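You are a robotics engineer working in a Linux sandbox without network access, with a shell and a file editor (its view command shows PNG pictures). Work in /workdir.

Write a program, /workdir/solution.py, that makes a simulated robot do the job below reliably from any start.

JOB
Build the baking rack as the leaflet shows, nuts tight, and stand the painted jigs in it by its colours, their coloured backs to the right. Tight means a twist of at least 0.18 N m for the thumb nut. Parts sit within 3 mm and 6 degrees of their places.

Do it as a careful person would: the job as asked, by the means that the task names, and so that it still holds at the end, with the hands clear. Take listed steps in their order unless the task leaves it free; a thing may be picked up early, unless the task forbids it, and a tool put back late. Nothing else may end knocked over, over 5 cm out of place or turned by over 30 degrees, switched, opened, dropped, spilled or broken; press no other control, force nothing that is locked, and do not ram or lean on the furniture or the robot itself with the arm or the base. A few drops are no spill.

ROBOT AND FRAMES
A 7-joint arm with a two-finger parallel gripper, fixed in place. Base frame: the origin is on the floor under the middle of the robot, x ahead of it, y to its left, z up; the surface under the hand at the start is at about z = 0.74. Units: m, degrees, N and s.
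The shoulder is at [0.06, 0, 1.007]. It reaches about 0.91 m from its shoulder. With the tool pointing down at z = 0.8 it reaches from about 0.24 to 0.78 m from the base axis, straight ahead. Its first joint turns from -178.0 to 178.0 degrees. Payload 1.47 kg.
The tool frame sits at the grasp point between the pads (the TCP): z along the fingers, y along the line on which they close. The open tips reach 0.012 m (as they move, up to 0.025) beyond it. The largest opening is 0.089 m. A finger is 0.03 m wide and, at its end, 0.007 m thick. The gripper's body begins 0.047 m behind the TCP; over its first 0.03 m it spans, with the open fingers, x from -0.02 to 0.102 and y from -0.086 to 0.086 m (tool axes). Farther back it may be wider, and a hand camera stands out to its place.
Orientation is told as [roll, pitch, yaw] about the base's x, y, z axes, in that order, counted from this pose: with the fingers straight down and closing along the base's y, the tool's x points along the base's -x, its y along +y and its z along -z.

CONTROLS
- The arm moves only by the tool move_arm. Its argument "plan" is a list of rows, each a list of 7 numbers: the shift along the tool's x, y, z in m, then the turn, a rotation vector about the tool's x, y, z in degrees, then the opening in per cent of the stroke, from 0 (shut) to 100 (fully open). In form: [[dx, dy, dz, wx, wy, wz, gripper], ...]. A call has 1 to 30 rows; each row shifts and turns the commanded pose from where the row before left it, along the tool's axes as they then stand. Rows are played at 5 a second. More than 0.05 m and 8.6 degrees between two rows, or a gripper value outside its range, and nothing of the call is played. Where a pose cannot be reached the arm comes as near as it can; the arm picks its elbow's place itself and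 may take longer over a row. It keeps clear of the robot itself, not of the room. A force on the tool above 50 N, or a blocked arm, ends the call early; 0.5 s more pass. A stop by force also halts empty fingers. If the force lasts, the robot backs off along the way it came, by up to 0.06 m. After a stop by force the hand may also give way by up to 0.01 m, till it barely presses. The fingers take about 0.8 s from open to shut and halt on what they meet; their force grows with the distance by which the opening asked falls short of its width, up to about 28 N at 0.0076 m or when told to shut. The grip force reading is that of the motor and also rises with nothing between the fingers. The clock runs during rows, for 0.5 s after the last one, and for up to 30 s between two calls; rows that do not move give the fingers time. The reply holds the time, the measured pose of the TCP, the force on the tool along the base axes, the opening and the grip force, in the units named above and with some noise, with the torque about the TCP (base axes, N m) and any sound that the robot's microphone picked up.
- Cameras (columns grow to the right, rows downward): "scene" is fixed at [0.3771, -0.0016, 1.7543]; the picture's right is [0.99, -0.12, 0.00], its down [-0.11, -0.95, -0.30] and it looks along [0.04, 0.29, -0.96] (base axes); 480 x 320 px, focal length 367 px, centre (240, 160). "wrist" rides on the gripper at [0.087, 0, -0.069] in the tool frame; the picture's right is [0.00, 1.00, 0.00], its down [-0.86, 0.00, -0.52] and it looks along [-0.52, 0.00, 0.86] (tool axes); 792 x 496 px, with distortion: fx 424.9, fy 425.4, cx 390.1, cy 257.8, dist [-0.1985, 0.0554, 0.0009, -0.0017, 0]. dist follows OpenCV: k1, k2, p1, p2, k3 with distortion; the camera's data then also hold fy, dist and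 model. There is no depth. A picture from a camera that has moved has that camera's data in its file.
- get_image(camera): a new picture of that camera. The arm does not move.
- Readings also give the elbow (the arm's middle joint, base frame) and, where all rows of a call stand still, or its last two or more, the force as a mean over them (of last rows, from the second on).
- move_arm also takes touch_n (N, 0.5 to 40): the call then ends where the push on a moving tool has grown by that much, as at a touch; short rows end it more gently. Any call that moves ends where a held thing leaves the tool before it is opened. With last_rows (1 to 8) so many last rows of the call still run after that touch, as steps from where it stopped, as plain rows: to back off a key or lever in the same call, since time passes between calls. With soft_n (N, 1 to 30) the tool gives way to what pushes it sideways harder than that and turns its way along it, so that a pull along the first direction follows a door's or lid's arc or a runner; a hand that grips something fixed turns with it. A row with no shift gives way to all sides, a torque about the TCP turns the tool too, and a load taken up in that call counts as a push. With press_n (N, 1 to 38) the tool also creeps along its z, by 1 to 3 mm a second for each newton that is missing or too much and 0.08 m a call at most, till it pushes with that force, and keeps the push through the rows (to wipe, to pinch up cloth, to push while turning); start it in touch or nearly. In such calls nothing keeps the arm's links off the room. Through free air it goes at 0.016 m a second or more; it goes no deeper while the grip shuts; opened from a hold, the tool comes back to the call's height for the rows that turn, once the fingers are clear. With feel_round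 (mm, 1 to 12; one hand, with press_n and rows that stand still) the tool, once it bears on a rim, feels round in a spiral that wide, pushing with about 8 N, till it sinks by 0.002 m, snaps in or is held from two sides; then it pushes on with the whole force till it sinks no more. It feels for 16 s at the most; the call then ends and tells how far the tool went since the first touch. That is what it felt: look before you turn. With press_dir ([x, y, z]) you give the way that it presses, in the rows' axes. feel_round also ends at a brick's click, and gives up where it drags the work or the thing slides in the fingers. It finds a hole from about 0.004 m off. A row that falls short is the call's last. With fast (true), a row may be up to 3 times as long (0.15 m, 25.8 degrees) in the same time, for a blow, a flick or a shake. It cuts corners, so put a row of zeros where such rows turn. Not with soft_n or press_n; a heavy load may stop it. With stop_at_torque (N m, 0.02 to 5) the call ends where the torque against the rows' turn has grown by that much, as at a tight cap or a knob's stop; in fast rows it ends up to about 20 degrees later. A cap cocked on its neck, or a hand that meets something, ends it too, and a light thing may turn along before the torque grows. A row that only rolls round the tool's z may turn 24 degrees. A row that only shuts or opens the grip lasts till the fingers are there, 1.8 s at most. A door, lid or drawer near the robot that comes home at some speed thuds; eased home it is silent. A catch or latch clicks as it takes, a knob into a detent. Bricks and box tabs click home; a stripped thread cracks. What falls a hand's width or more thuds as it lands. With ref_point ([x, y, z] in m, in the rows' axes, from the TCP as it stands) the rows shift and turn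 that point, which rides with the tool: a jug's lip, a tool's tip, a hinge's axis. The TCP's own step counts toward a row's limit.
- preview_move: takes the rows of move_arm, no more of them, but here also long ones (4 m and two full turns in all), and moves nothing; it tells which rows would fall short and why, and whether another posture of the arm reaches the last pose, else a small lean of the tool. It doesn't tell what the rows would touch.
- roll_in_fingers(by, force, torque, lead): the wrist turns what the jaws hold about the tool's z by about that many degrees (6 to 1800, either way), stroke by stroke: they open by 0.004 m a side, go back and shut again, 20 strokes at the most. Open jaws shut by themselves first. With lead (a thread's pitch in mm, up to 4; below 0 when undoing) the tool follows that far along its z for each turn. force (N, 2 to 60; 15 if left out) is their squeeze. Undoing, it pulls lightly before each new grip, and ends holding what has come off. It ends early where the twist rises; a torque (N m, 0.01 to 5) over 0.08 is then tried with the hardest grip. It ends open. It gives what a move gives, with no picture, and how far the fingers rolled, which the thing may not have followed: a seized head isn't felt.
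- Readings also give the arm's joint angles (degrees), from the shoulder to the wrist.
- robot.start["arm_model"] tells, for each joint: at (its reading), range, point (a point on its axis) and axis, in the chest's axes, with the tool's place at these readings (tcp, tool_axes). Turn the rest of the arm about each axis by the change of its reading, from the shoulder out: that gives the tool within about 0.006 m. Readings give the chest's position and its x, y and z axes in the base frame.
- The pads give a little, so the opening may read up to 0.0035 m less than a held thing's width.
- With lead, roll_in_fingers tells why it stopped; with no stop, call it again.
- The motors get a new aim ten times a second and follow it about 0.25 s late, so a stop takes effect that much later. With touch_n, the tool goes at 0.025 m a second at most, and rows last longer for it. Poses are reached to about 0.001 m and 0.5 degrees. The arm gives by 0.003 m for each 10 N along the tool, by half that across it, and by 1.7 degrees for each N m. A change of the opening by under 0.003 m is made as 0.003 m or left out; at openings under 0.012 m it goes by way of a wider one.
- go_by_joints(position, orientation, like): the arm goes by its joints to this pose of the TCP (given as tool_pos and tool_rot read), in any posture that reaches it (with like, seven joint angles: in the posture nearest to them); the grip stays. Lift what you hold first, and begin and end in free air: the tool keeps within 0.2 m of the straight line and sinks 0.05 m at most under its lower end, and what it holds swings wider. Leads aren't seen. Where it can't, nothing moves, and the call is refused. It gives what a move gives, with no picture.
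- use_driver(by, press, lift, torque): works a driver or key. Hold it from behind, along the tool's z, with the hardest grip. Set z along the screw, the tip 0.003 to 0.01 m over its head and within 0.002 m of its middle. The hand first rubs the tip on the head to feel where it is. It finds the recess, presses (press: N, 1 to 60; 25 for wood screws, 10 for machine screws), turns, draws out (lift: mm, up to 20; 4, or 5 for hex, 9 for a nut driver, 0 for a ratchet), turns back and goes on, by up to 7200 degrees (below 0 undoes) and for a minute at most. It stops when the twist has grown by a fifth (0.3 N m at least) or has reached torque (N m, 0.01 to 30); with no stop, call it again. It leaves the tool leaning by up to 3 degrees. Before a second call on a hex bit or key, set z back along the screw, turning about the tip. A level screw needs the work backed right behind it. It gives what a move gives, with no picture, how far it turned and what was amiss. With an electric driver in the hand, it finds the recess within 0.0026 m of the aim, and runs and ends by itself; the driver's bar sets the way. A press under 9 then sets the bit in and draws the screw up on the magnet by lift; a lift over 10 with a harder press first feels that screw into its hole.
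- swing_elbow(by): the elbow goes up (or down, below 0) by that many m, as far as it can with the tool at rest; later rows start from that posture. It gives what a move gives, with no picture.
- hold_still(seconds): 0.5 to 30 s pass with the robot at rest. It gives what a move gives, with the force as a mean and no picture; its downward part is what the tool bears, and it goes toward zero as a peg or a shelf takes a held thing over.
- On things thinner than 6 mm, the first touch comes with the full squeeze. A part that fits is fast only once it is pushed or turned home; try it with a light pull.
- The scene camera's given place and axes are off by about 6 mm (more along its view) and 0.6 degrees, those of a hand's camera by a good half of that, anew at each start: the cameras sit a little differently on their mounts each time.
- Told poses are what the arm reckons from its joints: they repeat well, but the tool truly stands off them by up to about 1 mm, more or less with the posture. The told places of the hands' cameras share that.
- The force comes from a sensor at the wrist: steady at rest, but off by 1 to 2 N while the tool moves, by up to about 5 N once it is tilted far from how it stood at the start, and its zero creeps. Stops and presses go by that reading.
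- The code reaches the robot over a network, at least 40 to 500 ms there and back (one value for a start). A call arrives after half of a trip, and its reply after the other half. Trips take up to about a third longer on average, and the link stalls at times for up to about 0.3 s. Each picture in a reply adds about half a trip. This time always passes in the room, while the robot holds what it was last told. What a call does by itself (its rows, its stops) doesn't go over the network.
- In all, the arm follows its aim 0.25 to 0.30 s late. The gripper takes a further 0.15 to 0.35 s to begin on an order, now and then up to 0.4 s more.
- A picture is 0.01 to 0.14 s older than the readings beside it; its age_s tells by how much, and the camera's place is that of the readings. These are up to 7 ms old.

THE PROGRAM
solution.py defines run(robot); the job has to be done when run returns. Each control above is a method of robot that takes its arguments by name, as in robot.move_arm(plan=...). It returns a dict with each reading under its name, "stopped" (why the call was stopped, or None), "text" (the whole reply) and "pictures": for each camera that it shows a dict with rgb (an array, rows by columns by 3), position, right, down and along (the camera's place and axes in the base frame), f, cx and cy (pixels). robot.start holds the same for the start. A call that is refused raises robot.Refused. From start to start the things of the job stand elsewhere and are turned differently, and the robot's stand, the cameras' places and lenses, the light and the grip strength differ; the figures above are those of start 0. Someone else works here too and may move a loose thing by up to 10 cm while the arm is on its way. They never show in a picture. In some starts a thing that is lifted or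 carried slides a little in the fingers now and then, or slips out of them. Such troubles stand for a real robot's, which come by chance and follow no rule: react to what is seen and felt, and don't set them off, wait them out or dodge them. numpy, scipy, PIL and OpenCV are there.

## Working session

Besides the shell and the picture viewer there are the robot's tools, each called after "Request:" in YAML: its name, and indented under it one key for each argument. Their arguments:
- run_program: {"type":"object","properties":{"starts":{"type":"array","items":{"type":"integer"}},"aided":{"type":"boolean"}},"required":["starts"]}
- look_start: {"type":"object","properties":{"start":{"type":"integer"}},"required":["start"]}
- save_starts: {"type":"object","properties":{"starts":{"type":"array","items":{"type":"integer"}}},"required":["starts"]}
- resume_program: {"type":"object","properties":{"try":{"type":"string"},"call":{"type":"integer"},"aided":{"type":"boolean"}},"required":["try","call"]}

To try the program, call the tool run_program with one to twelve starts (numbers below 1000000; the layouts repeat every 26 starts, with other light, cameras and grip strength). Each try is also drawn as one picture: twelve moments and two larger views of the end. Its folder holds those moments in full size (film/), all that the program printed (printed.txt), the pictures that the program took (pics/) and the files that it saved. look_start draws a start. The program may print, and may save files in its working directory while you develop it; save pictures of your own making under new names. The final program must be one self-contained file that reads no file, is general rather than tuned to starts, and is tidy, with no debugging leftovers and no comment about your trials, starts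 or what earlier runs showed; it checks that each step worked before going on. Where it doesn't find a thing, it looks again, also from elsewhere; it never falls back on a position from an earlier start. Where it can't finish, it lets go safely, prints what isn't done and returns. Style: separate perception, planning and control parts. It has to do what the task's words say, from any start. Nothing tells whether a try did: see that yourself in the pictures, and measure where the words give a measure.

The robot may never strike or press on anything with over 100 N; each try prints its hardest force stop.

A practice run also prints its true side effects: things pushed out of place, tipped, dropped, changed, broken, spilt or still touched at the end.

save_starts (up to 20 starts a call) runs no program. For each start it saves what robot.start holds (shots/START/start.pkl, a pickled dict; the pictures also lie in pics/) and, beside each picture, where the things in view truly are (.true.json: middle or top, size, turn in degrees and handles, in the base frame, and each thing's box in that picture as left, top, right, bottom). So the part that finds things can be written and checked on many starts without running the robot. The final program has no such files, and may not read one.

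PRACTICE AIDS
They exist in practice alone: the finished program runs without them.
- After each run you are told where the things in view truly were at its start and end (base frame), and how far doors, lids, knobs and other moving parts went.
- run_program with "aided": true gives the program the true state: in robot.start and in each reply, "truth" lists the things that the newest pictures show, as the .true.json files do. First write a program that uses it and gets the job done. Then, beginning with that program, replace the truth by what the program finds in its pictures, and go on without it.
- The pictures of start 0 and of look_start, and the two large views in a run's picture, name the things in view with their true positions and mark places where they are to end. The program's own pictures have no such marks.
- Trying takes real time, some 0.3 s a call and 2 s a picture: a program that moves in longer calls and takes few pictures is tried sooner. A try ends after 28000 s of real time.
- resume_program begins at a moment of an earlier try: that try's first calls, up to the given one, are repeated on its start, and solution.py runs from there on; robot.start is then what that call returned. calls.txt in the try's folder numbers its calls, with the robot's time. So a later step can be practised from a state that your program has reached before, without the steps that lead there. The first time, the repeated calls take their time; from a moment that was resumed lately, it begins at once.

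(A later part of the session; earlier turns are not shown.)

```bash
cd /workdir; python plan_view.py 24 20 19 10 23 0 5 12 15 22 9 14; cat src/50_reach.py
```

```text
# ======================================================================================
# Planning: where the arm can be
# ======================================================================================

FULL_OPENING = 0.0888
WRIST_SETBACK, WRIST_OFFSET = 0.247, 0.076        # of the wrist: behind the TCP, and from the tool's axis
EASY_REACH = 0.688                                # from the shoulder, for a hand that points straight down


class Kinematics:
    """The arm's joints, from the model that the robot gives. All methods take many postures."""

    FREE = [0, 1, 3, 4, 5, 6]                     # the third joint is chosen, not solved for

    def __init__(self, start):
        model = start["arm_model"]
        chest = pose(np.array(start["chest axes"]).T, start["chest position"])
        self.home, self.limits = np.array(model["at"]), np.array(model["range"])
        self.points = apply(chest, model["point"])
        self.axes = unit(model["axis"]) @ chest[:3, :3].T
        self.tool = chest @ pose(axes_from(model["tool_axes"][2], model["tool_axes"][0]), model["tcp"])
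        self.shoulder = self.points[1]
        self.known_postures = {}
        self.refused = []                         # postures that the arm did not get to
        self.span = distance(self.points[1], self.points[3]) + distance(self.points[3], self.points[5])

    def forward(self, postures):
        """The tool's poses, and a point on each joint's axis and its direction."""
        angles = np.radians(postures - self.home)[..., None, None]
        skews = np.cross(np.eye(3), self.axes[:, None])
        steps = np.tile(np.eye(4), (len(postures), 7, 1, 1))
        steps[..., :3, :3] += np.sin(angles) * skews + (1 - np.cos(angles)) * (skews @ skews)
        steps[..., :3, 3] = self.points - (steps[..., :3, :3] @ self.points[..., None])[..., 0]
        for k in range(1, 7):
            steps[:, k] = steps[:, k - 1] @ steps[:, k]
        points = (steps[..., :3, :3] @ self.points[..., None])[..., 0] + steps[..., :3, 3]
        return steps[:, 6] @ self.tool, points, (steps[..., :3, :3] @ self.axes[..., None])[..., 0]

    def solve(self, target, seeds, rounds=22):
        """The postures near the seeds that put the tool on the target, and which of them do."""
        postures = np.array(seeds, float)
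        for _ in range(rounds):
            tools, points, axes = self.forward(postures)
            turn = target[:3, :3] @ tools[:, :3, :3].transpose(0, 2, 1)
            angle = np.arccos(np.clip((np.einsum("nii->n", turn) - 1) / 2, -1, 1))
            turn = unit((turn - turn.transpose(0, 2, 1))[:, (2, 0, 1), (1, 2, 0)]) * angle[:, None]
            error = np.hstack([target[:3, 3] - tools[:, :3, 3], 0.25 * turn])
            slopes = np.dstack([np.cross(axes, tools[:, None, :3, 3] - points), 0.25 * axes])[:, self.FREE]
            if np.abs(error).max() < 0.02 * MM:
                break
            step = np.linalg.solve(slopes @ slopes.transpose(0, 2, 1) + 1e-4 * np.eye(6),
                                   slopes @ error[..., None])[..., 0]
            step *= np.minimum(1, 0.5 / (np.abs(step).max(axis=1, keepdims=True) + 1e-9))
            postures[:, self.FREE] += np.degrees(step)
            postures = (postures + 180) % 360 - 180
        valid = (np.linalg.norm(error, axis=1) < 0.5 * MM) & (self.slack(postures).min(axis=1) > 3)
        return postures, valid

    def slack(self, postures):
        return np.minimum(postures - self.limits[:, 0], self.limits[:, 1] - postures)

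    def tool_at(self, posture):
        return self.forward(posture[None])[0][0]

    def postures_near(self, target):
        """As `postures`, but for any target close to this one."""
        key = (*np.round(target[:3, :3] * 8).ravel(), *np.round(target[:3, 3] / 0.025))
        if key not in self.known_postures:
            self.known_postures[key] = self.postures(target)[:4]
        return self.known_postures[key]

    def postures(self, target, swivels=(0, 30, -30, 60, -60)):
        """Postures that reach the target, each with a cost, the easiest first."""
        if distance(apply(target, -WRIST_SETBACK * Z), self.shoulder) > self.span + WRIST_OFFSET:
            return []
        bearing = heading(target[:3, 3] - self.shoulder)
        seeds = [(bearing - swivel / 2, 15, swivel, 95, roll, bend, spin)
                 for swivel in swivels
                 for roll, bend in ((0, 70), (80, 60), (-80, 60), (0, -30)) for spin in (-90, 90)]
        postures, valid = self.solve(target, seeds)
        postures = postures[valid][np.unique(np.round(postures[valid] / 3), axis=0, return_index=True)[1]]
        costs = ((postures[:, 2] / 60) ** 2 + (postures[:, 4] / 90) ** 2 + (postures[:, 6] / 200) ** 2
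                 + (np.maximum(0, 1 - self.slack(postures) / 25) ** 2).sum(axis=1) * 3
                 + np.maximum(0, 1 - postures[:, 3] / 45) * 3 + np.maximum(0, postures[:, 3] - 148) / 12
                 + (postures[:, 1] < -60) * 2)
        return [(costs[k], postures[k]) for k in np.argsort(costs)]

    def undersides(self, postures):
        """Points on the underside of the links beyond the upper arm."""
        _, points, axes = self.forward(postures)
        elbow, wrist = points[:, 3], points[:, 5]
        balls = [elbow + share * (wrist - elbow) for share in (0, 0.2, 0.4)]
        balls += [wrist - back * axes[:, 4] for back in (0.05, 0.1, 0.16, 0.22)]
        balls += [wrist + side * axes[:, 5] for side in (-0.025, 0.025)]
        ball = np.vstack([circle(60, 0, count=10), circle(44, -44, count=8), [(0, 0, -62)]]) * MM
        return (np.stack(balls, axis=1)[:, :, None] + ball).reshape(-1, 3)


def block_points(blocks, spacing):
    """Points all over blocks that are given by their x, y and z ranges in millimetres."""
    points = []
    for ranges in np.reshape(blocks, (-1, 3, 2)):
        steps = [np.linspace(low, high, int(abs(high - low) / spacing) + 2) for low, high in ranges]
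        grid = np.stack(np.meshgrid(*steps), axis=-1).reshape(-1, 3)
        points.append(grid[(grid[..., None] == ranges).any(axis=(1, 2))] * MM)
    return np.vstack(points)


@dataclass
class Hand:
    """Points on the hand, in the tool's frame: close together on the fingers, fewer on the rest."""
    corners: np.ndarray
    fingers: np.ndarray
    rest: np.ndarray

    def holding(self, points):
        return Hand(self.corners, self.fingers, np.vstack([self.rest, thinned(points, 8 * MM)]))

    def lowest(self, tool):
        return min(apply(tool, points)[:, 2].min() for points in (self.corners, self.rest))


@functools.lru_cache(64)
def hand_between(narrow, wide, margin=0):
    """The hand with its fingers anywhere between two openings, `margin` millimetres stouter."""
    inner, outer = narrow / 2 / MM, wide / 2 / MM + margin
    tip, root = fingertip(narrow) / MM, fingertip(wide) / MM
    rest = [(-23, 23, -52, 52, -80, -36), (-38, 38, -52, 52, -150, -72),                 # body
            (-57, -30, -19, 19, -112, -73), (-43, 43, -43, 43, -292, -145),
            (76, 112, -22, 22, -94, -56), (32, 92, -19, 19, -125, -87),                  # camera
            (-18, 18, -outer - 45, outer + 45, -90, root - 53)]                          # linkage
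    pads, fingers = [], []
    for side in (1, -1):
        pads.append((-15 - margin, 15 + margin, side * inner, side * (outer + 7.6), root - 38, tip))
        fingers += [(-11 - margin, 11 + margin, side * (inner + 7), side * (outer + 13), root - 38, root - 14),
                    (-19 - margin, 19 + margin, side * (inner + 2), side * (outer + 25), root - 56, root - 35)]
    return Hand(block_points(pads + fingers, 100),
                np.vstack([block_points(pads, 3.5), block_points(fingers, 6)]), block_points(rest, 14))


ROBOT_FOOT = Shape("robot's foot").block(75, 75, 300, 330, 0).finish(8)


class Terrain:
    """The height of all things, seen from above. What is clear of it can be reached from above."""

    def __init__(self, things, table, robot):
        foot = Thing(ROBOT_FOOT, pose(p=(*robot[:2], table)))
        points = np.vstack([thing.skin for thing in [*things, foot]])
        self.origin = points[:, :2].min(axis=0) - 12 * MM
        self.size = ((points[:, :2].max(axis=0) - self.origin) / MM + 12).astype(np.int32)   # in millimetres
        heights = np.full(self.size.prod(), table, np.float32)
        np.maximum.at(heights, self.cells(points), points[:, 2].astype(np.float32))
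        self.fine, self.coarse = (
            cv2.dilate(heights.reshape(self.size[::-1]), cv2.getStructuringElement(cv2.MORPH_ELLIPSE, size))
            .ravel() for size in ((4, 4), (15, 15)))

    def cells(self, points):
        column, row = (np.clip((points[..., k] - self.origin[k]) / MM, 0, self.size[k] - 1).astype(np.int32)
                       for k in (0, 1))
        return row * self.size[0] + column

    def height_at(self, points):
        return self.fine[self.cells(points)]

    def gaps(self, poses, points, heights):
        """For each pose, the least height of the points over the terrain."""
        placed = points @ poses[:, :3, :3].transpose(0, 2, 1) + poses[:, None, :3, 3]
        return (placed[..., 2] - heights[self.cells(placed)]).min(axis=1, initial=1)

    def clears(self, tools, hand, gap=0.0):
        """For each pose of the tool, whether the hand is clear of everything."""
        left = np.arange(len(tools))
        for points, heights, least in ((hand.corners, self.fine, 0), (hand.rest, self.coarse, 3 * MM),
                                       (hand.fingers, self.fine, 0)):
            left = left[self.gaps(tools[left], points, heights) > least + gap]
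        return np.isin(np.arange(len(tools)), left)


TRAVEL_HEIGHT = 0.145         # over the table, of the lowest point of the hand and of what it holds


@dataclass
class Station:
    """A pose of the tool, and a free pose above it with the posture for that."""
    tool: np.ndarray
    above: np.ndarray
    posture: np.ndarray
    cost: float
    opening: float = 0.0


class Reach:
    """Finds postures and routes among a fixed set of things."""

    def __init__(self, kinematics, things, table):
        self.kinematics, self.table = kinematics, table
        self.terrain = Terrain(things, table, kinematics.shoulder)

    def links_clear(self, postures):
        points = self.kinematics.undersides(np.array(postures))
        return self.terrain.gaps(np.eye(4)[None], points, self.terrain.coarse)[0] > 0

    def station(self, tool, hand):
        """How to come straight down to this pose from the travel height; None if there is no way."""
        rise = max(0.0, self.table + TRAVEL_HEIGHT - hand.lowest(tool))
        for cost, posture in self.kinematics.postures_near(tool):
            way = [posture]
            for share in (0, 0.3, 0.65, 1):
                solved, valid = self.kinematics.solve(shifted(tool, share * rise * Z), way[-1:], 7)
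                if not valid[0] or np.abs(solved[0] - way[-1]).max() > 45:
                    break
                way.append(solved[0])
            else:
                if self.links_clear(way[1:]) and all(np.abs(way[-1] - refused).max() > 12
                                                     for refused in self.kinematics.refused):
                    return Station(tool, shifted(tool, rise * Z), way[-1], cost)
        return None

    def overstretch(self, tools):
        """For each pose of the tool, by how much its wrist is farther off than is easy to reach."""
        wrists = tools[:, :3, 3] - WRIST_SETBACK * tools[:, :3, 2] - self.kinematics.shoulder
        along = np.einsum("ni,ni->n", wrists, tools[:, :3, 2])
        across = np.linalg.norm(np.cross(wrists, tools[:, :3, 2]), axis=1)
        return np.maximum(0, np.hypot(along, across - WRIST_OFFSET) + WRIST_OFFSET - EASY_REACH)

    def follows(self, station, end, hand):
        """Whether the arm can go on from a station to this pose, and up again."""
        rise = max(0.0, self.table + TRAVEL_HEIGHT - hand.lowest(end))
        way = [station.posture]
        for tool in (station.tool, blend(station.tool, end, 0.5), end, shifted(end, rise * Z)):
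            solved, valid = self.kinematics.solve(tool, way[-1:], 10)
            if not valid[0] or np.abs(solved[0] - way[-1]).max() > 60:
                return False
            way.append(solved[0])
        return self.links_clear(way[1:])

    def sweep_clear(self, start, end, hand):
        """Whether the arm may turn all its joints evenly from one posture to the other."""
        postures = np.linspace(start, end, int(np.abs(end - start).max() / 3) + 3)
        tools = self.kinematics.forward(postures)[0]
        gaps = self.terrain.gaps(tools, hand.rest, self.terrain.coarse)
        lows = np.array([hand.lowest(tool) for tool in tools])
        return (gaps.min() > min(0.03, gaps[0] - 0.004, gaps[-1] - 0.004)
                and lows.min() > min(self.table + TRAVEL_HEIGHT, lows[0], lows[-1]) - 0.012
                and self.links_clear(postures[1:-1]))

    def route(self, start, end, hand):
        """The postures to pass on the way from `start` to `end`; None if no way is clear."""
        if self.sweep_clear(start, end, hand):
            return [end]
        lifts = []
        for posture in (start, end):
            tool = self.kinematics.tool_at(posture)
            inward = unit((self.kinematics.shoulder - tool[:3, 3]) * (1, 1, 0))
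            inward *= np.clip(distance(tool[:2, 3], self.kinematics.shoulder[:2]) - 0.42, -0.05, 0.1)
            for up in (0.05, 0.13):
                solved, valid = self.kinematics.solve(shifted(tool, inward + up * Z), [posture])
                lifts.append(list(solved[valid]))
        middle = (start + end) / 2
        middle[1:6] = (-5, 0, 100, 0, 80)
        bows = [list(np.linspace(start, end, count + 2)[1:-1] - (0, back, 0, 0, 0, 0, 0))
                for count, back in ((1, 10), (1, 22), (3, 18), (4, 32))]
        options = [bows[0], lifts[0], lifts[2], bows[1], lifts[0] + lifts[2], lifts[1] + lifts[3], *bows[2:],
                   [middle], lifts[1] + bows[3] + lifts[3], lifts[1] + [middle] + lifts[3]]
        for option in options:
            way = [start, *option, end]
            if all(self.sweep_clear(a, b, hand) for a, b in zip(way, way[1:])):
                return way[1:]
        return None

    def viewpoints(self, mount, target, span, headroom, blocks):
        """The stations from which the camera looks at the target, with the side that it is on."""
        hand, found = hand_between(FULL_OPENING, FULL_OPENING), []
        for slant, cost in ((31, 0), (14, 0.5), (48, 1)):
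            for azimuth in range(0, 360, 30):
                back = rot(Z, azimuth) @ rot(Y, slant) @ Z
                tool = pose(axes_from(-back, np.cross(back, Z)), target + span * back) @ inverse(mount)
                tool = shifted(tool, back / back[2] * max(0, self.table + headroom - hand.lowest(tool)))
                if self.terrain.clears(tool[None], hand, 0.02)[0]:
                    hidden = blocks.hide(apply(tool, mount[:3, 3]), target[None] + 5 * MM * Z)[0]
                    found += [(back, Station(tool, tool, posture, cost + effort + 4 * hidden))
                              for effort, posture in self.kinematics.postures(tool, (0,))[:1]
                              if self.links_clear([posture])]
            if sum(station.cost < 2.5 for _, station in found) >= 7:
                break
        return found
```

View /workdir/v/a.png

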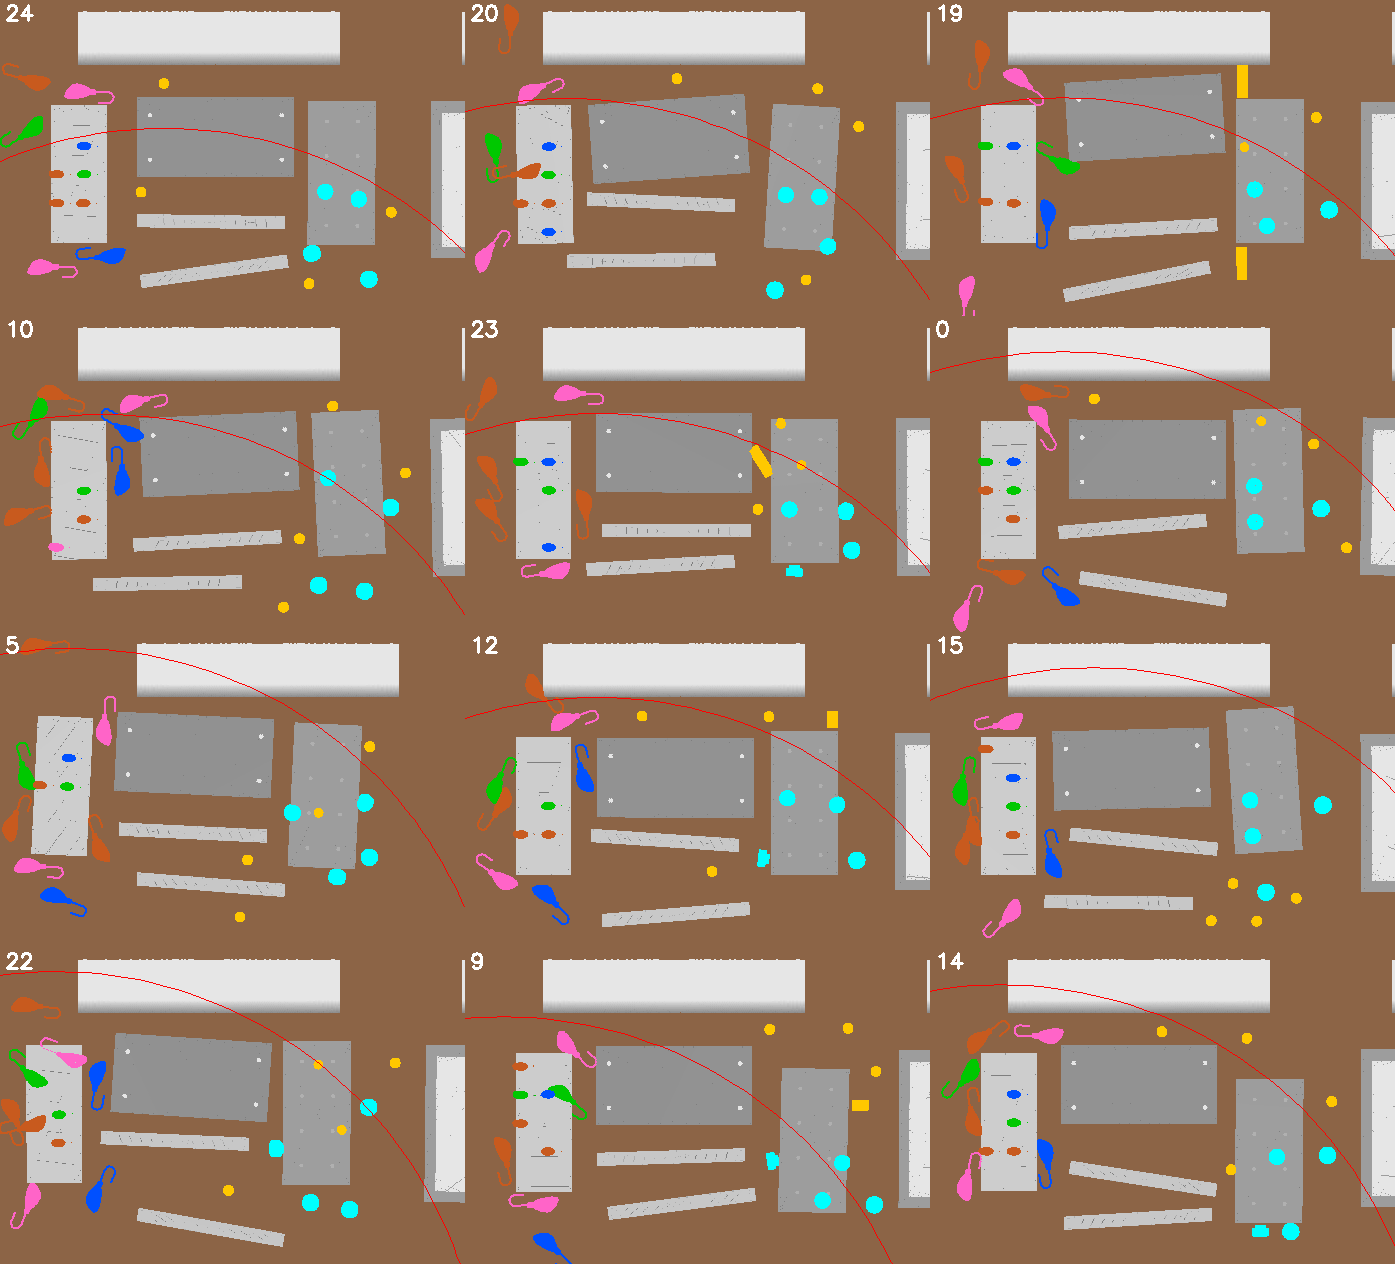

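```bash
cd /workdir; cat src/30_labeller.py src/35_views.py
```

```text
# ======================================================================================
# Perception: what each pixel shows
# ======================================================================================

class PixelLabeller:
    """A small U-Net. Its weights are packed in LABELLER_WEIGHTS at the end of this file."""

    WIDTHS = (8, 16, 24, 36, 48)
    HEAD, LABELS = 16, 22

    def __init__(self):
        widths = self.WIDTHS
        sizes = [("first", 27, widths[0])]
        for k in (1, 2, 3, 4):
            sizes += [(f"down{k}", 4 * widths[k - 1], widths[k]),
                      (f"encode{k}", 9 * widths[k], widths[k])]
        for k in (3, 2, 1):
            sizes += [(f"up{k}", widths[k + 1], widths[k]), (f"decode{k}", 9 * widths[k], widths[k])]
        sizes += [("spread", widths[1], 4 * self.HEAD), ("detail", widths[0], self.HEAD),
                  ("last", self.HEAD, self.LABELS)]
        data, at, self.layers = base64.b85decode("".join(LABELLER_WEIGHTS.split())), 0, {}
        for name, inputs, outputs in sizes:
            steps = np.frombuffer(data, np.int8, inputs * outputs, at).reshape(inputs, outputs)
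            scale, bias = np.frombuffer(data, "<f2", 2 * outputs, at + steps.size).reshape(2, -1)
            self.layers[name] = steps * scale.astype(np.float32), bias.astype(np.float32)
            at += steps.size + 4 * outputs

    def mix(self, x, name):
        weights, bias = self.layers[name]
        return (x.reshape(-1, x.shape[2]) @ weights + bias).reshape(*x.shape[:2], -1)

    def convolve(self, x, name):
        weights, bias = self.layers[name]
        height, width, depth = x.shape
        x = np.pad(x, ((1, 1), (1, 1), (0, 0)))
        rows = np.concatenate([x[:, k:k + width] for k in range(3)], axis=2).reshape(-1, 3 * depth)
        parts = (rows[k * width:(k + height) * width] @ part
                 for k, part in enumerate(weights.reshape(3, 3 * depth, -1)))
        return sum(parts, bias).reshape(height, width, -1)

    def block(self, x, name):
        x = np.maximum(x, 0)
        return np.maximum(x + self.convolve(x, name), 0)

    def __call__(self, rgb):
        """The two likeliest labels of each pixel (as bit numbers), and the share of the first."""
        height, width = rgb.shape[:2]
        padded = np.pad(rgb, ((0, -height % 16), (0, -width % 16), (0, 0)), "edge")
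        red, green, blue = np.log(padded.astype(np.float32) + 16).transpose(2, 0, 1)
        x = np.dstack([(red + green + blue) / 2 - 6.9, 2 * (red - blue) - 0.5,
                       3 * (2 * green - red - blue)])
        levels = [np.maximum(self.convolve(x, "first"), 0)]
        for k in (1, 2, 3, 4):
            x = levels[-1]
            x = np.concatenate([x[i::2, j::2] for i in (0, 1) for j in (0, 1)], axis=2)
            levels.append(self.block(self.mix(x, f"down{k}"), f"encode{k}"))
        x = levels[4]
        for k in (3, 2, 1):
            x = self.block(self.mix(x, f"up{k}").repeat(2, 0).repeat(2, 1) + levels[k], f"decode{k}")

        result = np.zeros((3, *padded.shape[:2]), np.uint8)
        for top in range(0, len(x), 8):
            rows = slice(2 * top, 2 * top + 16)
            band = self.mix(x[top:top + 8], "spread").reshape(8, -1, 2, 2 * self.HEAD)
            band = band.transpose(0, 2, 1, 3).reshape(16, -1, self.HEAD)
            scores = self.mix(np.maximum(band + self.mix(levels[0][rows], "detail"), 0), "last")
            first = scores.argmax(axis=2)[..., None]
            best = np.take_along_axis(scores, first, 2)
            np.put_along_axis(scores, first, -np.inf, 2)
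            second = scores.argmax(axis=2)[..., None]
            share = 255 / (1 + np.exp(np.take_along_axis(scores, second, 2) - best))
            result[:, rows] = first[..., 0], second[..., 0], share[..., 0]
        return result[:, :height, :width]


# ======================================================================================
# Perception: pictures and the fitting of models to them
# ======================================================================================

def told_tool_pose(reading):
    turn = Rotation.from_euler("xyz", reading["tool_rot"], degrees=True).as_matrix()
    return pose(turn @ TOOL_DOWN, reading["tool_pos"])


def told_camera_pose(picture):
    return pose(axes_from(picture["along"], picture["right"]), picture["position"])


class WristCamera:
    """The lens, the told place on the hand, and how far the camera truly sits off that place."""

    def __init__(self, start):
        picture = start["pictures"]["wrist"]
        self.size = np.array(picture["rgb"].shape[1::-1])
        self.focal = np.array([picture["f"], picture.get("fy", picture["f"])])
        self.centre = np.array([picture["cx"], picture["cy"]])
        self.distortion = np.array(picture.get("dist", np.zeros(5)), float)
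        self.mount = inverse(told_tool_pose(start)) @ told_camera_pose(picture)
        self.correction = np.eye(4)
        self.labeller = PixelLabeller()

    def project(self, points):
        """The pixels of points in the camera's frame, and whether they lie in the picture."""
        k1, k2, p1, p2, k3 = self.distortion
        depth = np.maximum(points[..., 2], 1e-3)
        x, y = points[..., 0] / depth, points[..., 1] / depth
        square = np.minimum(x * x + y * y, 4)
        scale = 1 + square * (k1 + square * (k2 + square * k3))
        u = (x * scale + 2 * p1 * x * y + p2 * (square + 2 * x * x)) * self.focal[0] + self.centre[0]
        v = (y * scale + p1 * (square + 2 * y * y) + 2 * p2 * x * y) * self.focal[1] + self.centre[1]
        inside = (depth > 0.03) & (u > 3) & (v > 3) & (u < self.size[0] - 4) & (v < self.size[1] - 4)
        return np.stack([u, v], axis=-1), inside

    def ray(self, pixel):
        matrix = np.array([[self.focal[0], 0, self.centre[0]], [0, self.focal[1], self.centre[1]],
                           [0, 0, 1]])
        flat = cv2.undistortPoints(np.array([[pixel]], float), matrix, self.distortion)
        return np.append(flat.ravel(), 1)


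class View:
    """One labelled picture."""

    def __init__(self, camera, picture):
        self.camera = camera
        self.told = told_camera_pose(picture)
        self.tool = self.told @ inverse(camera.mount)
        self.labels = camera.labeller(picture["rgb"])

    @property
    def pose(self):
        return self.told @ self.camera.correction

    @property
    def eye(self):
        return self.pose[:3, 3]

    def project(self, points):
        return self.camera.project(apply(inverse(self.pose), points))

    def region(self, labels):
        """Where the picture shows one of the labels."""
        return ((labels >> np.arange(32)) & 1).astype(np.uint8)[self.labels[0]]

    def label_at(self, pixels):
        column, row = np.moveaxis(np.clip(pixels + 0.5, 0, self.camera.size - 1).astype(int), -1, 0)
        return 1 << self.labels[0][row, column].astype(int)

    def belief(self, labels, pixels):
        """How likely it is that these places, between pixels too, show one of the labels."""
        pixels = np.clip(pixels, 0, self.camera.size - 1.001)
        corner = pixels.astype(int)
        part, total = pixels - corner, 0
        for i, j in itertools.product((0, 1), repeat=2):
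            first, second, share = self.labels[:, corner[..., 1] + j, corner[..., 0] + i]
            value = ((labels >> first) & 1) * share + ((labels >> second) & 1) * (255 - share)
            total = total + value * np.abs((1 - i - part[..., 0]) * (1 - j - part[..., 1]))
        return total / 255

    def unhidden(self, points, blocks=None):
        """The pixels of the points, and which of them neither a block nor a finger hides."""
        pixels, seen = self.project(points)
        seen &= self.label_at(pixels) != FINGER
        if blocks and seen.any():
            seen[seen] = ~blocks.hide(self.eye, points[seen])
        return pixels, seen


class Blocks:
    """The solid cores of some things, which hide what lies behind them."""

    def __init__(self, things):
        boxes = [(thing.pose @ place, half) for thing in things for place, half in thing.shape.boxes]
        places = np.reshape([place for place, _ in boxes], (-1, 4, 4))
        self.axes, self.centres = places[:, :3, :3], places[:, :3, 3]
        self.halves = np.reshape([half for _, half in boxes], (-1, 3)) - MM

    def hide(self, eye, points):
        rays, offsets = points - eye, self.centres - eye
        aim, ranges = unit(rays.mean(axis=0)), np.linalg.norm(offsets, axis=1)
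        cone = np.arccos(np.clip(unit(rays) @ aim, -1, 1)).max()
        spans = np.linalg.norm(self.halves, axis=1) / ranges
        near = (spans > 0.9) | (np.arccos(np.clip(unit(offsets) @ aim, -1, 1)) < cone + 1.3 * spans)
        steps = rays @ self.axes[near] + 1e-12
        middles, halves = offsets[near, None] @ self.axes[near], self.halves[near, None]
        low, high = (middles - halves) / steps, (middles + halves) / steps
        enter, leave = np.minimum(low, high).max(axis=2), np.maximum(low, high).min(axis=2)
        return ((enter < leave) & (enter < 1) & (leave > 0)).any(axis=0)


@dataclass
class Evidence:
    """How the edges in the pictures bear on a pose."""
    normal: np.ndarray = field(default_factory=lambda: np.zeros((6, 6)))    # of least squares
    pull: np.ndarray = field(default_factory=lambda: np.zeros(6))
    seen: float = 0                               # edge samples in plain view
    support: float = 0                            # those that were found, less those refuted

    def __add__(self, other):
        return Evidence(self.normal + other.normal, self.pull + other.pull, self.seen + other.seen,
                        self.support + other.support)

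    @property
    def quality(self):
        return self.support / (self.seen + 5)


def gather_evidence(view, shape, place, reach, blocks=None, pivot=None):
    """Looks for each edge of the shape up to `reach` pixels to either side of its place."""
    pivot = place[:3, 3] if pivot is None else pivot
    points, tangents, inward, labels = shape.outline(apply(inverse(place), view.eye))
    points, tangents, inward = apply(place, points), tangents @ place[:3, :3].T, inward @ place[:3, :3].T
    if shape is OPEN_FINGERS:
        pixels, seen = view.project(points)
    else:
        pixels, seen = view.unhidden(points, blocks)
    if not seen.any():
        return Evidence()
    points, pixels, labels = points[seen], pixels[seen], labels[seen]
    nudges = np.stack([tangents[seen], inward[seen], *np.tile(np.eye(3)[:, None], (1, len(points), 1))])
    moves = (view.project(points + 1e-5 * nudges)[0] - pixels) / 1e-5
    outward = unit(moves[0] @ np.array([[0, 1], [-1, 0]]))
    outward *= np.where((outward * moves[1]).sum(axis=1) > 0, -1, 1)[:, None]

    steps = np.arange(-reach - 2, reach + 3)
    line = pixels[:, None] + outward[:, None] * steps[:, None]
    belief = view.belief(labels[:, None], line)
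    signal = np.where((labels == WIRE)[:, None], 3 * np.gradient(belief, axis=1), 2 * belief - 1)
    before, after = signal[:, 1:-2], signal[:, 2:-1]
    strength = np.minimum(np.maximum(before, signal[:, :-3]), -np.minimum(after, signal[:, 3:]))
    crossing = (before > 0) & (after <= 0) & (strength > 0.2)
    if shape is not OPEN_FINGERS:
        crossing &= view.label_at(line[:, 3:]) != FINGER
    offsets = np.where(crossing, steps[1:-2] + before / np.maximum(before - after, 1e-6), 1e3)
    nearest = np.arange(len(points)), np.abs(offsets).argmin(axis=1)
    offset, strength = offsets[nearest], np.clip(strength[nearest], 0, 1) * crossing[nearest]

    slope = (moves[2:] * outward).sum(axis=2).T
    jacobian = np.hstack([slope, np.cross(points - pivot, slope)])
    weight = 0.2 * strength / (1 + (3 * offset / reach) ** 2) ** 2
    found = np.abs(offset) < np.maximum(1.3, 0.6 * MM * np.linalg.norm(slope, axis=1))
    refuted = ~found & (belief[:, reach] < 0.5) & (labels != WIRE)
    return Evidence(jacobian.T @ (jacobian * weight[:, None]), jacobian.T @ (weight * offset),
                    len(points), found.sum() - 0.5 * refuted.sum())


def trust(shift, turn, axes=np.eye(3)):
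    """The weight of a belief about a pose that is good to these spreads along and about the axes."""
    spreads = np.concatenate([np.broadcast_to(shift, 3), np.radians(np.broadcast_to(turn, 3))])
    both = np.kron(np.eye(2), axes)
    return both @ np.diag(spreads ** -2.0) @ both.T


def offset_between(place, origin):
    return np.concatenate([place[:3, 3] - origin[:3, 3], rotvec(place[:3, :3] @ origin[:3, :3].T)])


def stepped(place, step):
    return pose(twist(step)[:3, :3] @ place[:3, :3], place[:3, 3] + step[:3])


LOOSELY = trust(8 * MM, 20)
LEVEL = trust((15 * MM, 15 * MM, 1.5 * MM), (0.2, 0.2, 10))


def fit(views, shape, start, prior=LOOSELY, reaches=(8, 6, 4, 3, 3), blocks=None, riders=()):
    """The pose near `start` at which the shape's edges meet those in the views, and the evidence.

    `riders` are further shapes that move with it, each with its pose in the frame of the first."""
    place, evidence = start, Evidence()
    for reach in reaches:
        evidence = sum((gather_evidence(view, member, place @ offset, reach, blocks, place[:3, 3])
                        for view in views for member, offset in ((shape, np.eye(4)), *riders)), Evidence())
        pull = evidence.pull - prior @ offset_between(place, start)
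        place = stepped(place, np.linalg.solve(evidence.normal + prior, pull))
    return place, evidence


def calibrate(camera, views, things, reaches):
    """Finds how the camera truly sits on the hand, from the open fingers and from large things."""
    starts, size = [thing.pose for thing in things], 6 + 6 * len(things)
    mount_prior = trust(10 * MM, 0.6 if things else 0.01)
    for reach in reaches:
        normal, pull = np.zeros((size, size)), np.zeros(size)
        normal[:6, :6] = mount_prior
        pull[:6] = -mount_prior @ offset_between(camera.correction, np.eye(4))
        for view in views:
            sights = [(OPEN_FINGERS, view.tool, 0)]
            sights += [(thing.shape, thing.pose, 6 + 6 * k) for k, thing in enumerate(things)]
            for shape, place, column in sights:
                evidence = gather_evidence(view, shape, place, reach)
                axes = view.told[:3, :3]
                effect = np.zeros((6, size))      # on the thing's place as the camera sees it
                effect[:, :6] = -np.kron(np.eye(2), axes)
                effect[:3, 3:6] = -np.cross(axes.T, place[:3, 3] - view.eye).T
                if column:
                    effect[:, column:column + 6] = np.eye(6)
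                share = 1 if column else 1 / len(views)
                normal += share * effect.T @ evidence.normal @ effect
                pull += share * effect.T @ evidence.pull
        for k, (thing, start) in enumerate(zip(things, starts)):
            span = slice(6 + 6 * k, 12 + 6 * k)
            normal[span, span] += LEVEL
            pull[span] -= LEVEL @ offset_between(thing.pose, start)
        step = np.linalg.solve(normal, pull).reshape(-1, 6)
        camera.correction = stepped(camera.correction, step[0])
        for thing, own in zip(things, step[1:]):
            thing.pose = stepped(thing.pose, own)
```

```bash
cd /workdir; cat src/40_search.py src/45_scene.py
```

```text
# ======================================================================================
# Perception: finding things
# ======================================================================================

NOMINAL_TABLE_HEIGHT = 0.74
GOOD_FIT = 0.35                                   # the least quality of a fit that counts as found


class PlanMap:
    """How far the views agree that a level plane shows some labels: from -1 (no) to 1 (yes)."""

    CELL = 4 * MM

    def __init__(self, views, labels, height, centre, radius, against=-1):
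        steps = np.arange(-radius, radius, self.CELL)
        self.origin = np.array([centre[0] - radius, centre[1] - radius, height])
        points = self.origin + np.dstack([*np.meshgrid(steps + radius, steps + radius),
                                          np.zeros((len(steps),) * 2)])
        total = weights = 0
        for view in views:
            pixels, seen = view.unhidden(points)
            shown = view.label_at(pixels)
            seen &= shown & (labels | against) != 0
            total = total + seen * np.where(shown & labels, 1, -1)
            weights = weights + seen
        self.values = (total / (weights + 0.1)).astype(np.float32)

    def at(self, points):
        cells = np.clip(np.round((points - self.origin) / self.CELL).astype(int), 0, len(self.values) - 1)
        return self.values[cells[..., 1], cells[..., 0]]

    def take_rectangle(self, length, width):
        """The pose and score of the best rectangle of that size, which then leaves the map."""
        size, best = len(self.values), (-np.inf,)
        inner = tuple(int(side / self.CELL / 2) * 2 + 1 for side in (length, width))
        outer = (inner[0] + 4, inner[1] + 4)
        for yaw in np.arange(0, 180, 3.0):
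            turn = cv2.getRotationMatrix2D((size / 2, size / 2), yaw, 1)
            turned = cv2.warpAffine(self.values, turn, (size, size))
            inside, both = (cv2.boxFilter(turned, -1, box, normalize=False) for box in (inner, outer))
            scores = inside / np.prod(inner) - 0.3 * (both - inside) / (np.prod(outer) - np.prod(inner))
            _, score, _, at = cv2.minMaxLoc(scores)
            if score > best[0]:
                best = score, yaw, cv2.invertAffineTransform(turn) @ (*at, 1)
        score, yaw, at = best
        corners = cv2.boxPoints((tuple(at), inner, yaw))
        cv2.fillConvexPoly(self.values, np.round(corners).astype(np.int32), -0.5)
        return flat_pose(*(self.origin + self.CELL * np.append(at, 0)), yaw), score


# The labels, height, length and width of the top by which a large thing is found.
TOPS = {STAND: (PLATE | STUD, 0.008, 0.25, 0.125), BAR: (BAR_TOP | HOLE, 0.028, 0.236, 0.018),
        HOLDER: (HOLDER_TOP | HOLE, 0.03, 0.22, 0.086), PEG_BOARD: (WOOD, 0.012, 0.229, 0.106),
        OTHER_BOARD: (WOOD, 0.012, 0.251, 0.128), LEAFLET: (PAPER, 0.005, 0.42, 0.04)}


def find_large(views, shape, table, centre, radius, tries=2):
    """The places of this shape on the table within `radius` of `centre`, the likeliest first."""
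    labels, height, length, width = TOPS[shape]
    plan = PlanMap(views, labels, table + height, centre, radius + length / 2)
    found = []
    for _ in range(tries):
        top, score = plan.take_rectangle(length, width)
        if score < 0.2:
            break
        foot = shifted(top, -height * Z)
        turns = {STAND: (0, 180), LEAFLET: (0, 180), BAR: (0,)}.get(shape, (90,))
        lead = -0.02 * Y if shape is LEAFLET else np.zeros(3)
        fits = [fit(views, shape, foot @ pose(rot(Z, turn)) @ pose(p=lead), LEVEL, (16, 10, 6, 4, 3))
                for turn in turns]
        place, evidence = max(fits, key=lambda result: result[1].support)
        if distance(place[:2, 3], centre[:2]) < radius:
            found.append((score + evidence.quality, Thing(shape, place, views=views[:1], quality=evidence.quality)))
    return [thing for _, thing in sorted(found, key=lambda pair: -pair[0])]


def match_faces(views, shape, turns, places, blocks):
    """For many poses at once: how much of the surface falls on pixels with its labels."""
    points = np.einsum("nij,kj->nki", turns, shape.marks) + places[:, None]
    normals = np.einsum("nij,kj->nki", turns, shape.mark_normals)
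    scores = np.zeros(len(turns))
    for view in views:
        if view.unhidden(places[:1], blocks)[1][0]:
            pixels, seen = view.project(points)
            labels = view.label_at(pixels)
            worth = np.select([labels & shape.mark_labels != 0, labels & (shape.body | FINGER) != 0],
                              [1, 0.1], -1)
            facing = np.maximum(normals @ unit(view.eye - places[0]), 0)
            scores += (worth * facing * seen).sum(axis=1)
    return scores


def search_pose(views, shape, point, blocks):
    """Finds the pose of a small part of which only a point within it is known."""
    rng = np.random.default_rng(0)
    anchor = JIG_HEAD if shape is JIG else np.zeros(3)
    turns = Rotation.random(700 if shape is JIG else 250, rng).as_matrix()
    anchors = np.tile(point, (len(turns), 1))
    if shape is LONG_SPACER:
        anchors[1:] += turns[1:, :, 2] * rng.uniform(-0.02, 0.02, (len(turns) - 1, 1))
    for spread in (1, 0.7, 0.45, 0.3, 0):
        scores = match_faces(views[:4], shape, turns, anchors - turns @ anchor, blocks)
        best = []
        for k in np.argsort(-scores)[:200]:
            axes = slice(None) if shape is JIG else slice(2, 3)
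            if all(np.abs(turns[k] - turns[j])[:, axes].max() > 0.25 for j in best):
                best.append(k)
            if len(best) == 8:
                break
        if spread:
            jitter = rng.normal(size=(len(best), 40, 6)) * spread
            jitter[:, 0] = 0
            anchors = (anchors[best, None] + 3.5 * MM * jitter[..., :3]).reshape(-1, 3)
            turns = (Rotation.from_rotvec(0.25 * jitter[..., 3:].reshape(-1, 3)).as_matrix()
                     @ np.repeat(turns[best], 40, axis=0))
    fits = [fit(views, shape, pose(turns[k], anchors[k] - turns[k] @ anchor), blocks=blocks)
            for k in best[:3]]
    return max(fits, key=lambda result: result[1].support)


def nearest_views(views, point, blocks, count=6):
    showing = [view for view in views if view.unhidden(point[None], blocks)[1][0]]
    return sorted(showing, key=lambda view: distance(view.eye, point))[:count]


def jig_colour(views, place):
    points = apply(place, JIG.marks[JIG.mark_labels == PAINT])
    labels = np.concatenate([view.label_at(view.project(points)[0]) for view in views])
    return max(COLOURS, key=lambda name: np.count_nonzero(labels == COLOURS[name]))


def cover(mask, view, thing):
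    """Marks the pixels that a small part accounts for."""
    pixels, seen = view.project(apply(thing.pose, thing.shape.points[::2]))
    if seen.any():
        hull = cv2.convexHull(np.round(pixels).astype(np.int32))
        cv2.fillConvexPoly(mask, hull, 1)
        cv2.polylines(mask, [hull], True, 1, 5)


KINDS = ((BRASS | BRASS_END, (LONG_SPACER, SHORT_SPACER)), (KNURL | NUT_TOP, (NUT,)),
         (PAINT | BELLY | EYE, (JIG,)))


def unexplained(view, labels, things):
    """Per pixel: 1 where it shows the labels, -1 where not, 0 where a known small part is."""
    known = np.zeros(view.labels.shape[1:], np.uint8)
    for thing in things:
        if thing.shape in SMALL_PARTS:
            cover(known, view, thing)
    region = cv2.morphologyEx(view.region(labels), cv2.MORPH_CLOSE, np.ones((9, 9), np.uint8))
    return np.where(known, 0, 2 * region.astype(np.int8) - 1).astype(np.int8)


def blob_rays(view, votes, table):
    """Points at all likely heights on the rays through the unexplained blobs of one view."""
    solid = cv2.morphologyEx((votes > 0).astype(np.uint8), cv2.MORPH_OPEN, np.ones((5, 5), np.uint8))
    _, _, stats, centroids = cv2.connectedComponentsWithStats(solid)
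    heights = table + np.arange(0.005, 0.115, 0.003)
    rays = [view.pose[:3, :3] @ view.camera.ray(centroid)
            for centroid, area in zip(centroids[1:], stats[1:, cv2.CC_STAT_AREA]) if area > 60]
    return [view.eye + ray * ((heights - view.eye[2]) / ray[2])[:, None] for ray in rays if ray[2] < 0]


def discover(views, things, wanted, table, allowed):
    """The parts of the wanted shapes that are not yet among `things`; `allowed` tests their places."""
    blocks = Blocks(thing for thing in things if thing.shape not in SMALL_PARTS)
    found = []
    for labels, shapes in KINDS:
        refuted = []
        for _ in range(30 if set(shapes) & set(wanted) else 0):
            votes = [unexplained(view, labels, things + found) for view in views]
            rays = [ray for view, vote in zip(views, votes) for ray in blob_rays(view, vote, table)]
            if not rays:
                break
            points = np.vstack(rays)
            ayes = noes = 0
            for view, vote in zip(views, votes):
                pixels, seen = view.unhidden(points, blocks)
                soft = cv2.blur(vote.astype(np.float32), (13, 13))
                value = seen * cv2.remap(soft, pixels[None].astype(np.float32), None, 0)[0]
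                ayes, noes = ayes + np.maximum(value, 0), noes + np.maximum(-value, 0)
            scores = np.where(allowed(points) & (ayes > 1.2), (ayes - 2 * noes) / (ayes + noes + 1), 0)
            for point in refuted:
                scores[np.linalg.norm(points - point, axis=1) < 0.015] = 0
            if scores.max() < 0.15:
                break
            point = points[scores.argmax()]
            near = nearest_views(views, point, blocks)
            fits = [(shape, *search_pose(near, shape, point, blocks)) for shape in shapes]
            shape, place, evidence = max(fits, key=lambda result: result[2].support)
            thing = Thing(shape, place, jig_colour(near, place) if shape is JIG else "", near, evidence.quality)
            apart = all(distance(thing.centre, other.centre) > 0.008 for other in things + found
                        if other.shape in SMALL_PARTS)
            if evidence.quality > GOOD_FIT and apart:
                found.append(thing)
            else:
                refuted.append(point)
    return found


# ======================================================================================
# Perception: the scene
# ======================================================================================

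PART_COUNTS = {BAR: 2, LONG_SPACER: 2, SHORT_SPACER: 2, NUT: 4, JIG: 10}
BACKGROUND = FLOOR | TABLE | WOOD | PAPER | PLATE | BRIGHT_METAL | FLANK
ON_THE_TABLE = trust((2 * MM, 2 * MM, 0.1 * MM), (0.02, 0.02, 1))
FAR_ON_THE_TABLE = trust((15 * MM, 15 * MM, 0.1 * MM), (0.02, 0.02, 10))


def bare_share(views, part, blocks):
    """The share of the part's visible surface at whose place the views show the background."""
    points, normals = apply(part.pose, part.shape.marks), part.shape.mark_normals @ part.pose[:3, :3].T
    bare = total = 0
    for view in views:
        pixels, seen = view.unhidden(points, blocks)
        seen &= normals @ unit(view.eye - part.centre) > 0.3
        bare += np.count_nonzero(view.label_at(pixels[seen]) & BACKGROUND)
        total += np.count_nonzero(seen)
    return bare / (total + 5)


def find_hold(view, shape, hold):
    """The tool's pose in the frame of the part that it holds, and how well the picture bears it out."""
    axes, pivot = view.tool[:3, :3], view.tool @ pose(p=0.015 * Z)
    snug, slack = trust((0.5 * MM, 0.3 * MM, 0.5 * MM), (0.4, 1, 0.6), axes), trust((3 * MM, 0.3 * MM, 4 * MM), (1, 12, 1), axes)
    holds = [hold, on_facet(hold, -facet_of(hold))] if shape is JIG and by_the_edges(hold) else [hold]
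    starts = [view.tool @ inverse(each) for each in holds]
    place, evidence = fit([view], shape, starts[0], snug, (6, 4, 3))
    to_beat = max(evidence.quality + 0.08, GOOD_FIT + 0.1)
    for (turn, slide), start in itertools.product(((0, 0), (0, 5), (15, 0), (-15, 0)), starts):
        slid = shifted(pivot @ pose(rot(Y, turn)) @ inverse(pivot) @ start, -slide * MM * Z)
        other = fit([view], shape, slid, slack, (20, 14, 9, 6, 4, 3))
        if other[1].quality > to_beat:
            (place, evidence), to_beat = other, other[1].quality + 0.03
    return inverse(place) @ view.tool if evidence.quality > GOOD_FIT else hold, evidence.quality


class Scene:
    """Where all things are, as far as the pictures have shown."""

    def __init__(self, camera, robot):
        self.camera, self.robot = camera, robot
        self.table = NOMINAL_TABLE_HEIGHT
        self.things, self.stand, self.table_map = [], None, None
        self.lost = 0                             # how many parts the last search did not find

    def all(self, shape):
        return [thing for thing in self.things if thing.shape is shape]

    def others(self, *things):
        return [thing for thing in self.things if thing not in things]

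    def missing(self):
        return sum(max(0, count - len(self.all(shape))) for shape, count in PART_COUNTS.items())

    def on_table(self, points):
        return self.table_map.at(points) > 0.018

    def in_work_area(self, points):
        inside = (self.table_map.at(points) > -0.02) & (np.linalg.norm(points - self.stand.centre, axis=-1) < 0.48)
        for board in self.all(OTHER_BOARD):
            inside &= (np.abs(apply(inverse(board.pose), points))[..., :2] > (0.064, 0.125)).any(axis=-1)
        for leaflet in self.all(LEAFLET):
            x, y, z = np.moveaxis(apply(inverse(leaflet.pose), points), -1, 0)
            inside &= (np.abs(x) > 0.21) | (y < 0.577 * z - 0.003)
        return inside

    # ---- the first survey

    def find_stand(self, views, centre, radius):
        stands = [stand for stand in find_large(views, STAND, self.table, centre, radius) if stand.quality > 0.05]
        if stands:
            self.things, self.stand = stands[:1], stands[0]
        return bool(stands)

    def find_furniture(self, views):
        """Finds the large things round the stand, and with them the camera's true place."""
        def find(shape, tries, radius=0.42):
            return find_large(views, shape, self.table, self.stand.centre, radius, tries)

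        exact = [self.stand] + find(HOLDER, 1) + [bar for bar in find(BAR, 3) if bar.quality > 0.1][:2]
        calibrate(self.camera, views, exact, (8, 6, 4, 3, 3))
        self.table = float(np.mean([thing.pose[2, 3] for thing in exact]))
        boards = sorted(find(PEG_BOARD, 2, 0.55), key=lambda board: distance(board.centre, self.stand.centre))
        for board in boards[1:]:
            board.shape = OTHER_BOARD
            board.pose = fit(views, OTHER_BOARD, board.pose, LEVEL, (16, 10, 6))[0]
        leaflets = [leaflet for leaflet in find(LEAFLET, 2, 0.8) if
                    leaflet.pose[:3, 1] @ unit(self.stand.centre - self.robot) > 0.5]
        self.things = exact + boards + leaflets
        self.map_table(views)

    def map_table(self, views):
        """Maps how far each spot lies inside the table's edge."""
        plan = PlanMap(views, TABLE | WOOD, self.table, self.stand.centre, 0.55, FLOOR | PLATE | FINGER)
        wood = cv2.morphologyEx(np.uint8(plan.values > 0.3), cv2.MORPH_OPEN, np.ones((3, 3), np.uint8))
        _, parts, stats, _ = cv2.connectedComponentsWithStats(wood)
        largest = parts == 1 + stats[1:, cv2.CC_STAT_AREA].argmax()
        top = cv2.fillConvexPoly(np.zeros_like(wood), cv2.convexHull(cv2.findNonZero(np.uint8(largest))), 1)
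        inward, outward = (cv2.distanceTransform(mask, cv2.DIST_L2, 5) for mask in (top, 1 - top))
        plan.values = (inward - outward) * plan.CELL
        self.table_map = plan

    # ---- keeping up with changes

    def update(self, views, held=None):
        """Brings the things into line with new views. Tells whether one of them had moved or gone."""
        changed = False
        for thing in self.others(held):
            if thing.shape in (STAND, HOLDER, BAR) and not thing.built_in:
                changed |= self.follow_large(thing, views)
        for part in self.others(held):
            if part.shape in SMALL_PARTS and not part.built_in:
                changed |= self.follow_part(part, views)
        if len(views) > 1:
            self.look_for_more(views)
        return changed

    def look_for_more(self, views):
        if len(self.all(BAR)) < PART_COUNTS[BAR]:
            for bar in find_large(views, BAR, self.table, self.stand.centre, 0.42, 3):
                if bar.quality > GOOD_FIT and all(distance(bar.centre, other.centre) > 0.015
                                                  for other in self.all(BAR)):
                    self.things.append(bar)
        shapes = [shape for shape in SMALL_PARTS if len(self.all(shape)) < PART_COUNTS[shape]]
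        for part in discover(views, self.things, shapes, self.table, self.in_work_area):
            self.settle(part)
            self.things.append(part)

    def move_large(self, thing, place):
        """Moves a large thing, and with the stand all that is built onto it."""
        motion = place @ inverse(thing.pose)
        for rider in self.things:
            if rider is thing or (rider.built_in and thing is self.stand):
                rider.pose = motion @ rider.pose

    def follow_large(self, thing, views):
        bars = [bar for bar in self.all(BAR) if bar.built_in and thing is self.stand]
        riders = [(BAR, inverse(thing.pose) @ bar.pose) for bar in bars]
        blocks = Blocks(self.others(thing))
        lifted = thing.shape is BAR and (thing.pose[2, 3] > self.table + 2 * MM or not thing.views)

        def refit(start, prior, reaches):
            return fit(views, thing.shape, start, trust(3 * MM, 2) if lifted else prior, reaches, blocks, riders)

        place, evidence = refit(thing.pose, ON_THE_TABLE, (8, 5, 3, 3))
        if evidence.seen < 60:
            return False
        if evidence.quality < GOOD_FIT:
            starts = [thing.pose]
            if len(views) > 1:
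                starts += [found.pose for found in find_large(views, thing.shape, self.table, thing.centre, 0.13)
                           if all(distance(found.centre, other.centre) > 0.015 for other in self.others(thing))]
            far = max((refit(start, FAR_ON_THE_TABLE, (24, 16, 10, 6, 4, 3)) for start in starts),
                      key=lambda result: result[1].quality)
            if far[1].quality > max(GOOD_FIT, evidence.quality + 0.25):
                place, evidence = far
        thing.quality = evidence.quality
        if evidence.quality < GOOD_FIT:
            if thing.shape is BAR and evidence.quality < 0 and len(views) > 1:
                self.things.remove(thing)
            return evidence.quality < -0.1
        if place[2, 3] < self.table + 2 * MM and place[2, 2] > 0.998:
            place = level(place, place[2, 3])
        rim = thing.skin[::50]
        moved = np.linalg.norm(apply(place @ inverse(thing.pose), rim) - rim, axis=1).max()
        self.move_large(thing, place)
        thing.views = views[:1]
        return moved > 3 * MM

    def follow_part(self, part, views):
        blocks = Blocks(self.others(part))
        showing = [view for view in nearest_views(views, part.centre, blocks, 4)
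                   if distance(view.eye, part.centre) < (0.45 if len(views) > 1 else 0.3)]
        if not showing:
            return False
        before = part.centre
        together = nearest_views(showing + part.views, part.centre, None, 4)
        place, _ = fit(together, part.shape, part.pose, reaches=(7, 5, 3, 3), blocks=blocks)
        agreed = fit(showing, part.shape, place, reaches=(3,), blocks=blocks)[1]
        fresh, alone = place, agreed
        if agreed.quality < 0.65 and len(together) > len(showing):
            fresh, alone = fit(showing, part.shape, part.pose, reaches=(14, 9, 6, 4, 3), blocks=blocks)
        if alone.quality < GOOD_FIT + 0.1 and len(showing) > 1:
            fresh, alone = max((fresh, alone), search_pose(showing, part.shape, part.centre, blocks),
                               key=lambda result: result[1].quality - 0.1 * (result[1] is not alone))
        apart = all(distance(replace(part, pose=fresh).centre, other.centre) > 0.008
                    for other in self.others(part) if other.shape in SMALL_PARTS)
        if agreed.quality > max(GOOD_FIT, alone.quality - 0.15):
            part.pose, part.views, part.quality = place, together, agreed.quality
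        elif alone.quality > GOOD_FIT + 0.1 and alone.seen > 25 and apart:
            part.pose, part.views, part.quality = fresh, showing, alone.quality
        elif bare_share(showing, part, blocks) > 0.35:
            self.things.remove(part)
            return True
        else:
            part.views, part.quality = part.views or showing, agreed.quality
        if part.shape is JIG and len(part.views) > 1 and part.quality > GOOD_FIT:
            part.colour = jig_colour(part.views, part.pose)
        self.settle(part)
        return distance(before, part.centre) > 3 * MM

    def slots(self):
        """The mouths of all slots, each way round, with the thing that they are in."""
        mouths = [(holder, (x, y, HOLDER_HEIGHT)) for holder in self.all(HOLDER) for x, y in HOLDER_SLOTS]
        mouths += [(bar, (x, 0, BAR_HEIGHT)) for bar in self.all(BAR) for x in BAR_SLOTS]
        return [(base, pose(rot(Z, turn), np.array(at) * MM)) for base, at in mouths for turn in (0, 180)]

    def ground_under(self, part):
        ground = self.table
        for thing in self.others(part):
            if thing.shape not in (*SMALL_PARTS, LEAFLET):
                for place, half in thing.shape.boxes:
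                    local = apply(inverse(thing.pose @ place), part.centre)
                    if (np.abs(local[:2]) < half[:2]).all() and local[2] > half[2]:
                        ground = max(ground, part.centre[2] - local[2] + half[2])
        return ground

    def settle(self, part):
        """A part that nearly rests on a level top, or stands in a slot, is taken to do so exactly."""
        gap, axis = part.skin[:, 2].min() - self.ground_under(part), part.pose[:3, 2]
        if part.shape is JIG and axis[2] > 0.9:
            for base, mouth in self.slots():
                seat = base.pose @ mouth @ JIG_IN_SLOT
                if distance(apply(seat, JIG_HEAD), part.centre) < 8 * MM and turn_between(seat, part.pose) < 40:
                    turn = turn_onto(seat[:3, 2], axis) @ seat[:3, :3]
                    part.pose = pose(turn, part.centre - turn @ JIG_HEAD)
        elif abs(gap) < 3 * MM:
            if part.shape is not JIG and abs(axis[2]) > 0.988:
                part.pose = pose(turn_onto(axis, Z * np.sign(axis[2])) @ part.pose[:3, :3], part.pose[:3, 3])
            if part.shape is not JIG or gap < 0:
                part.pose = shifted(part.pose, (self.ground_under(part) - part.skin[:, 2].min()) * Z)
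```

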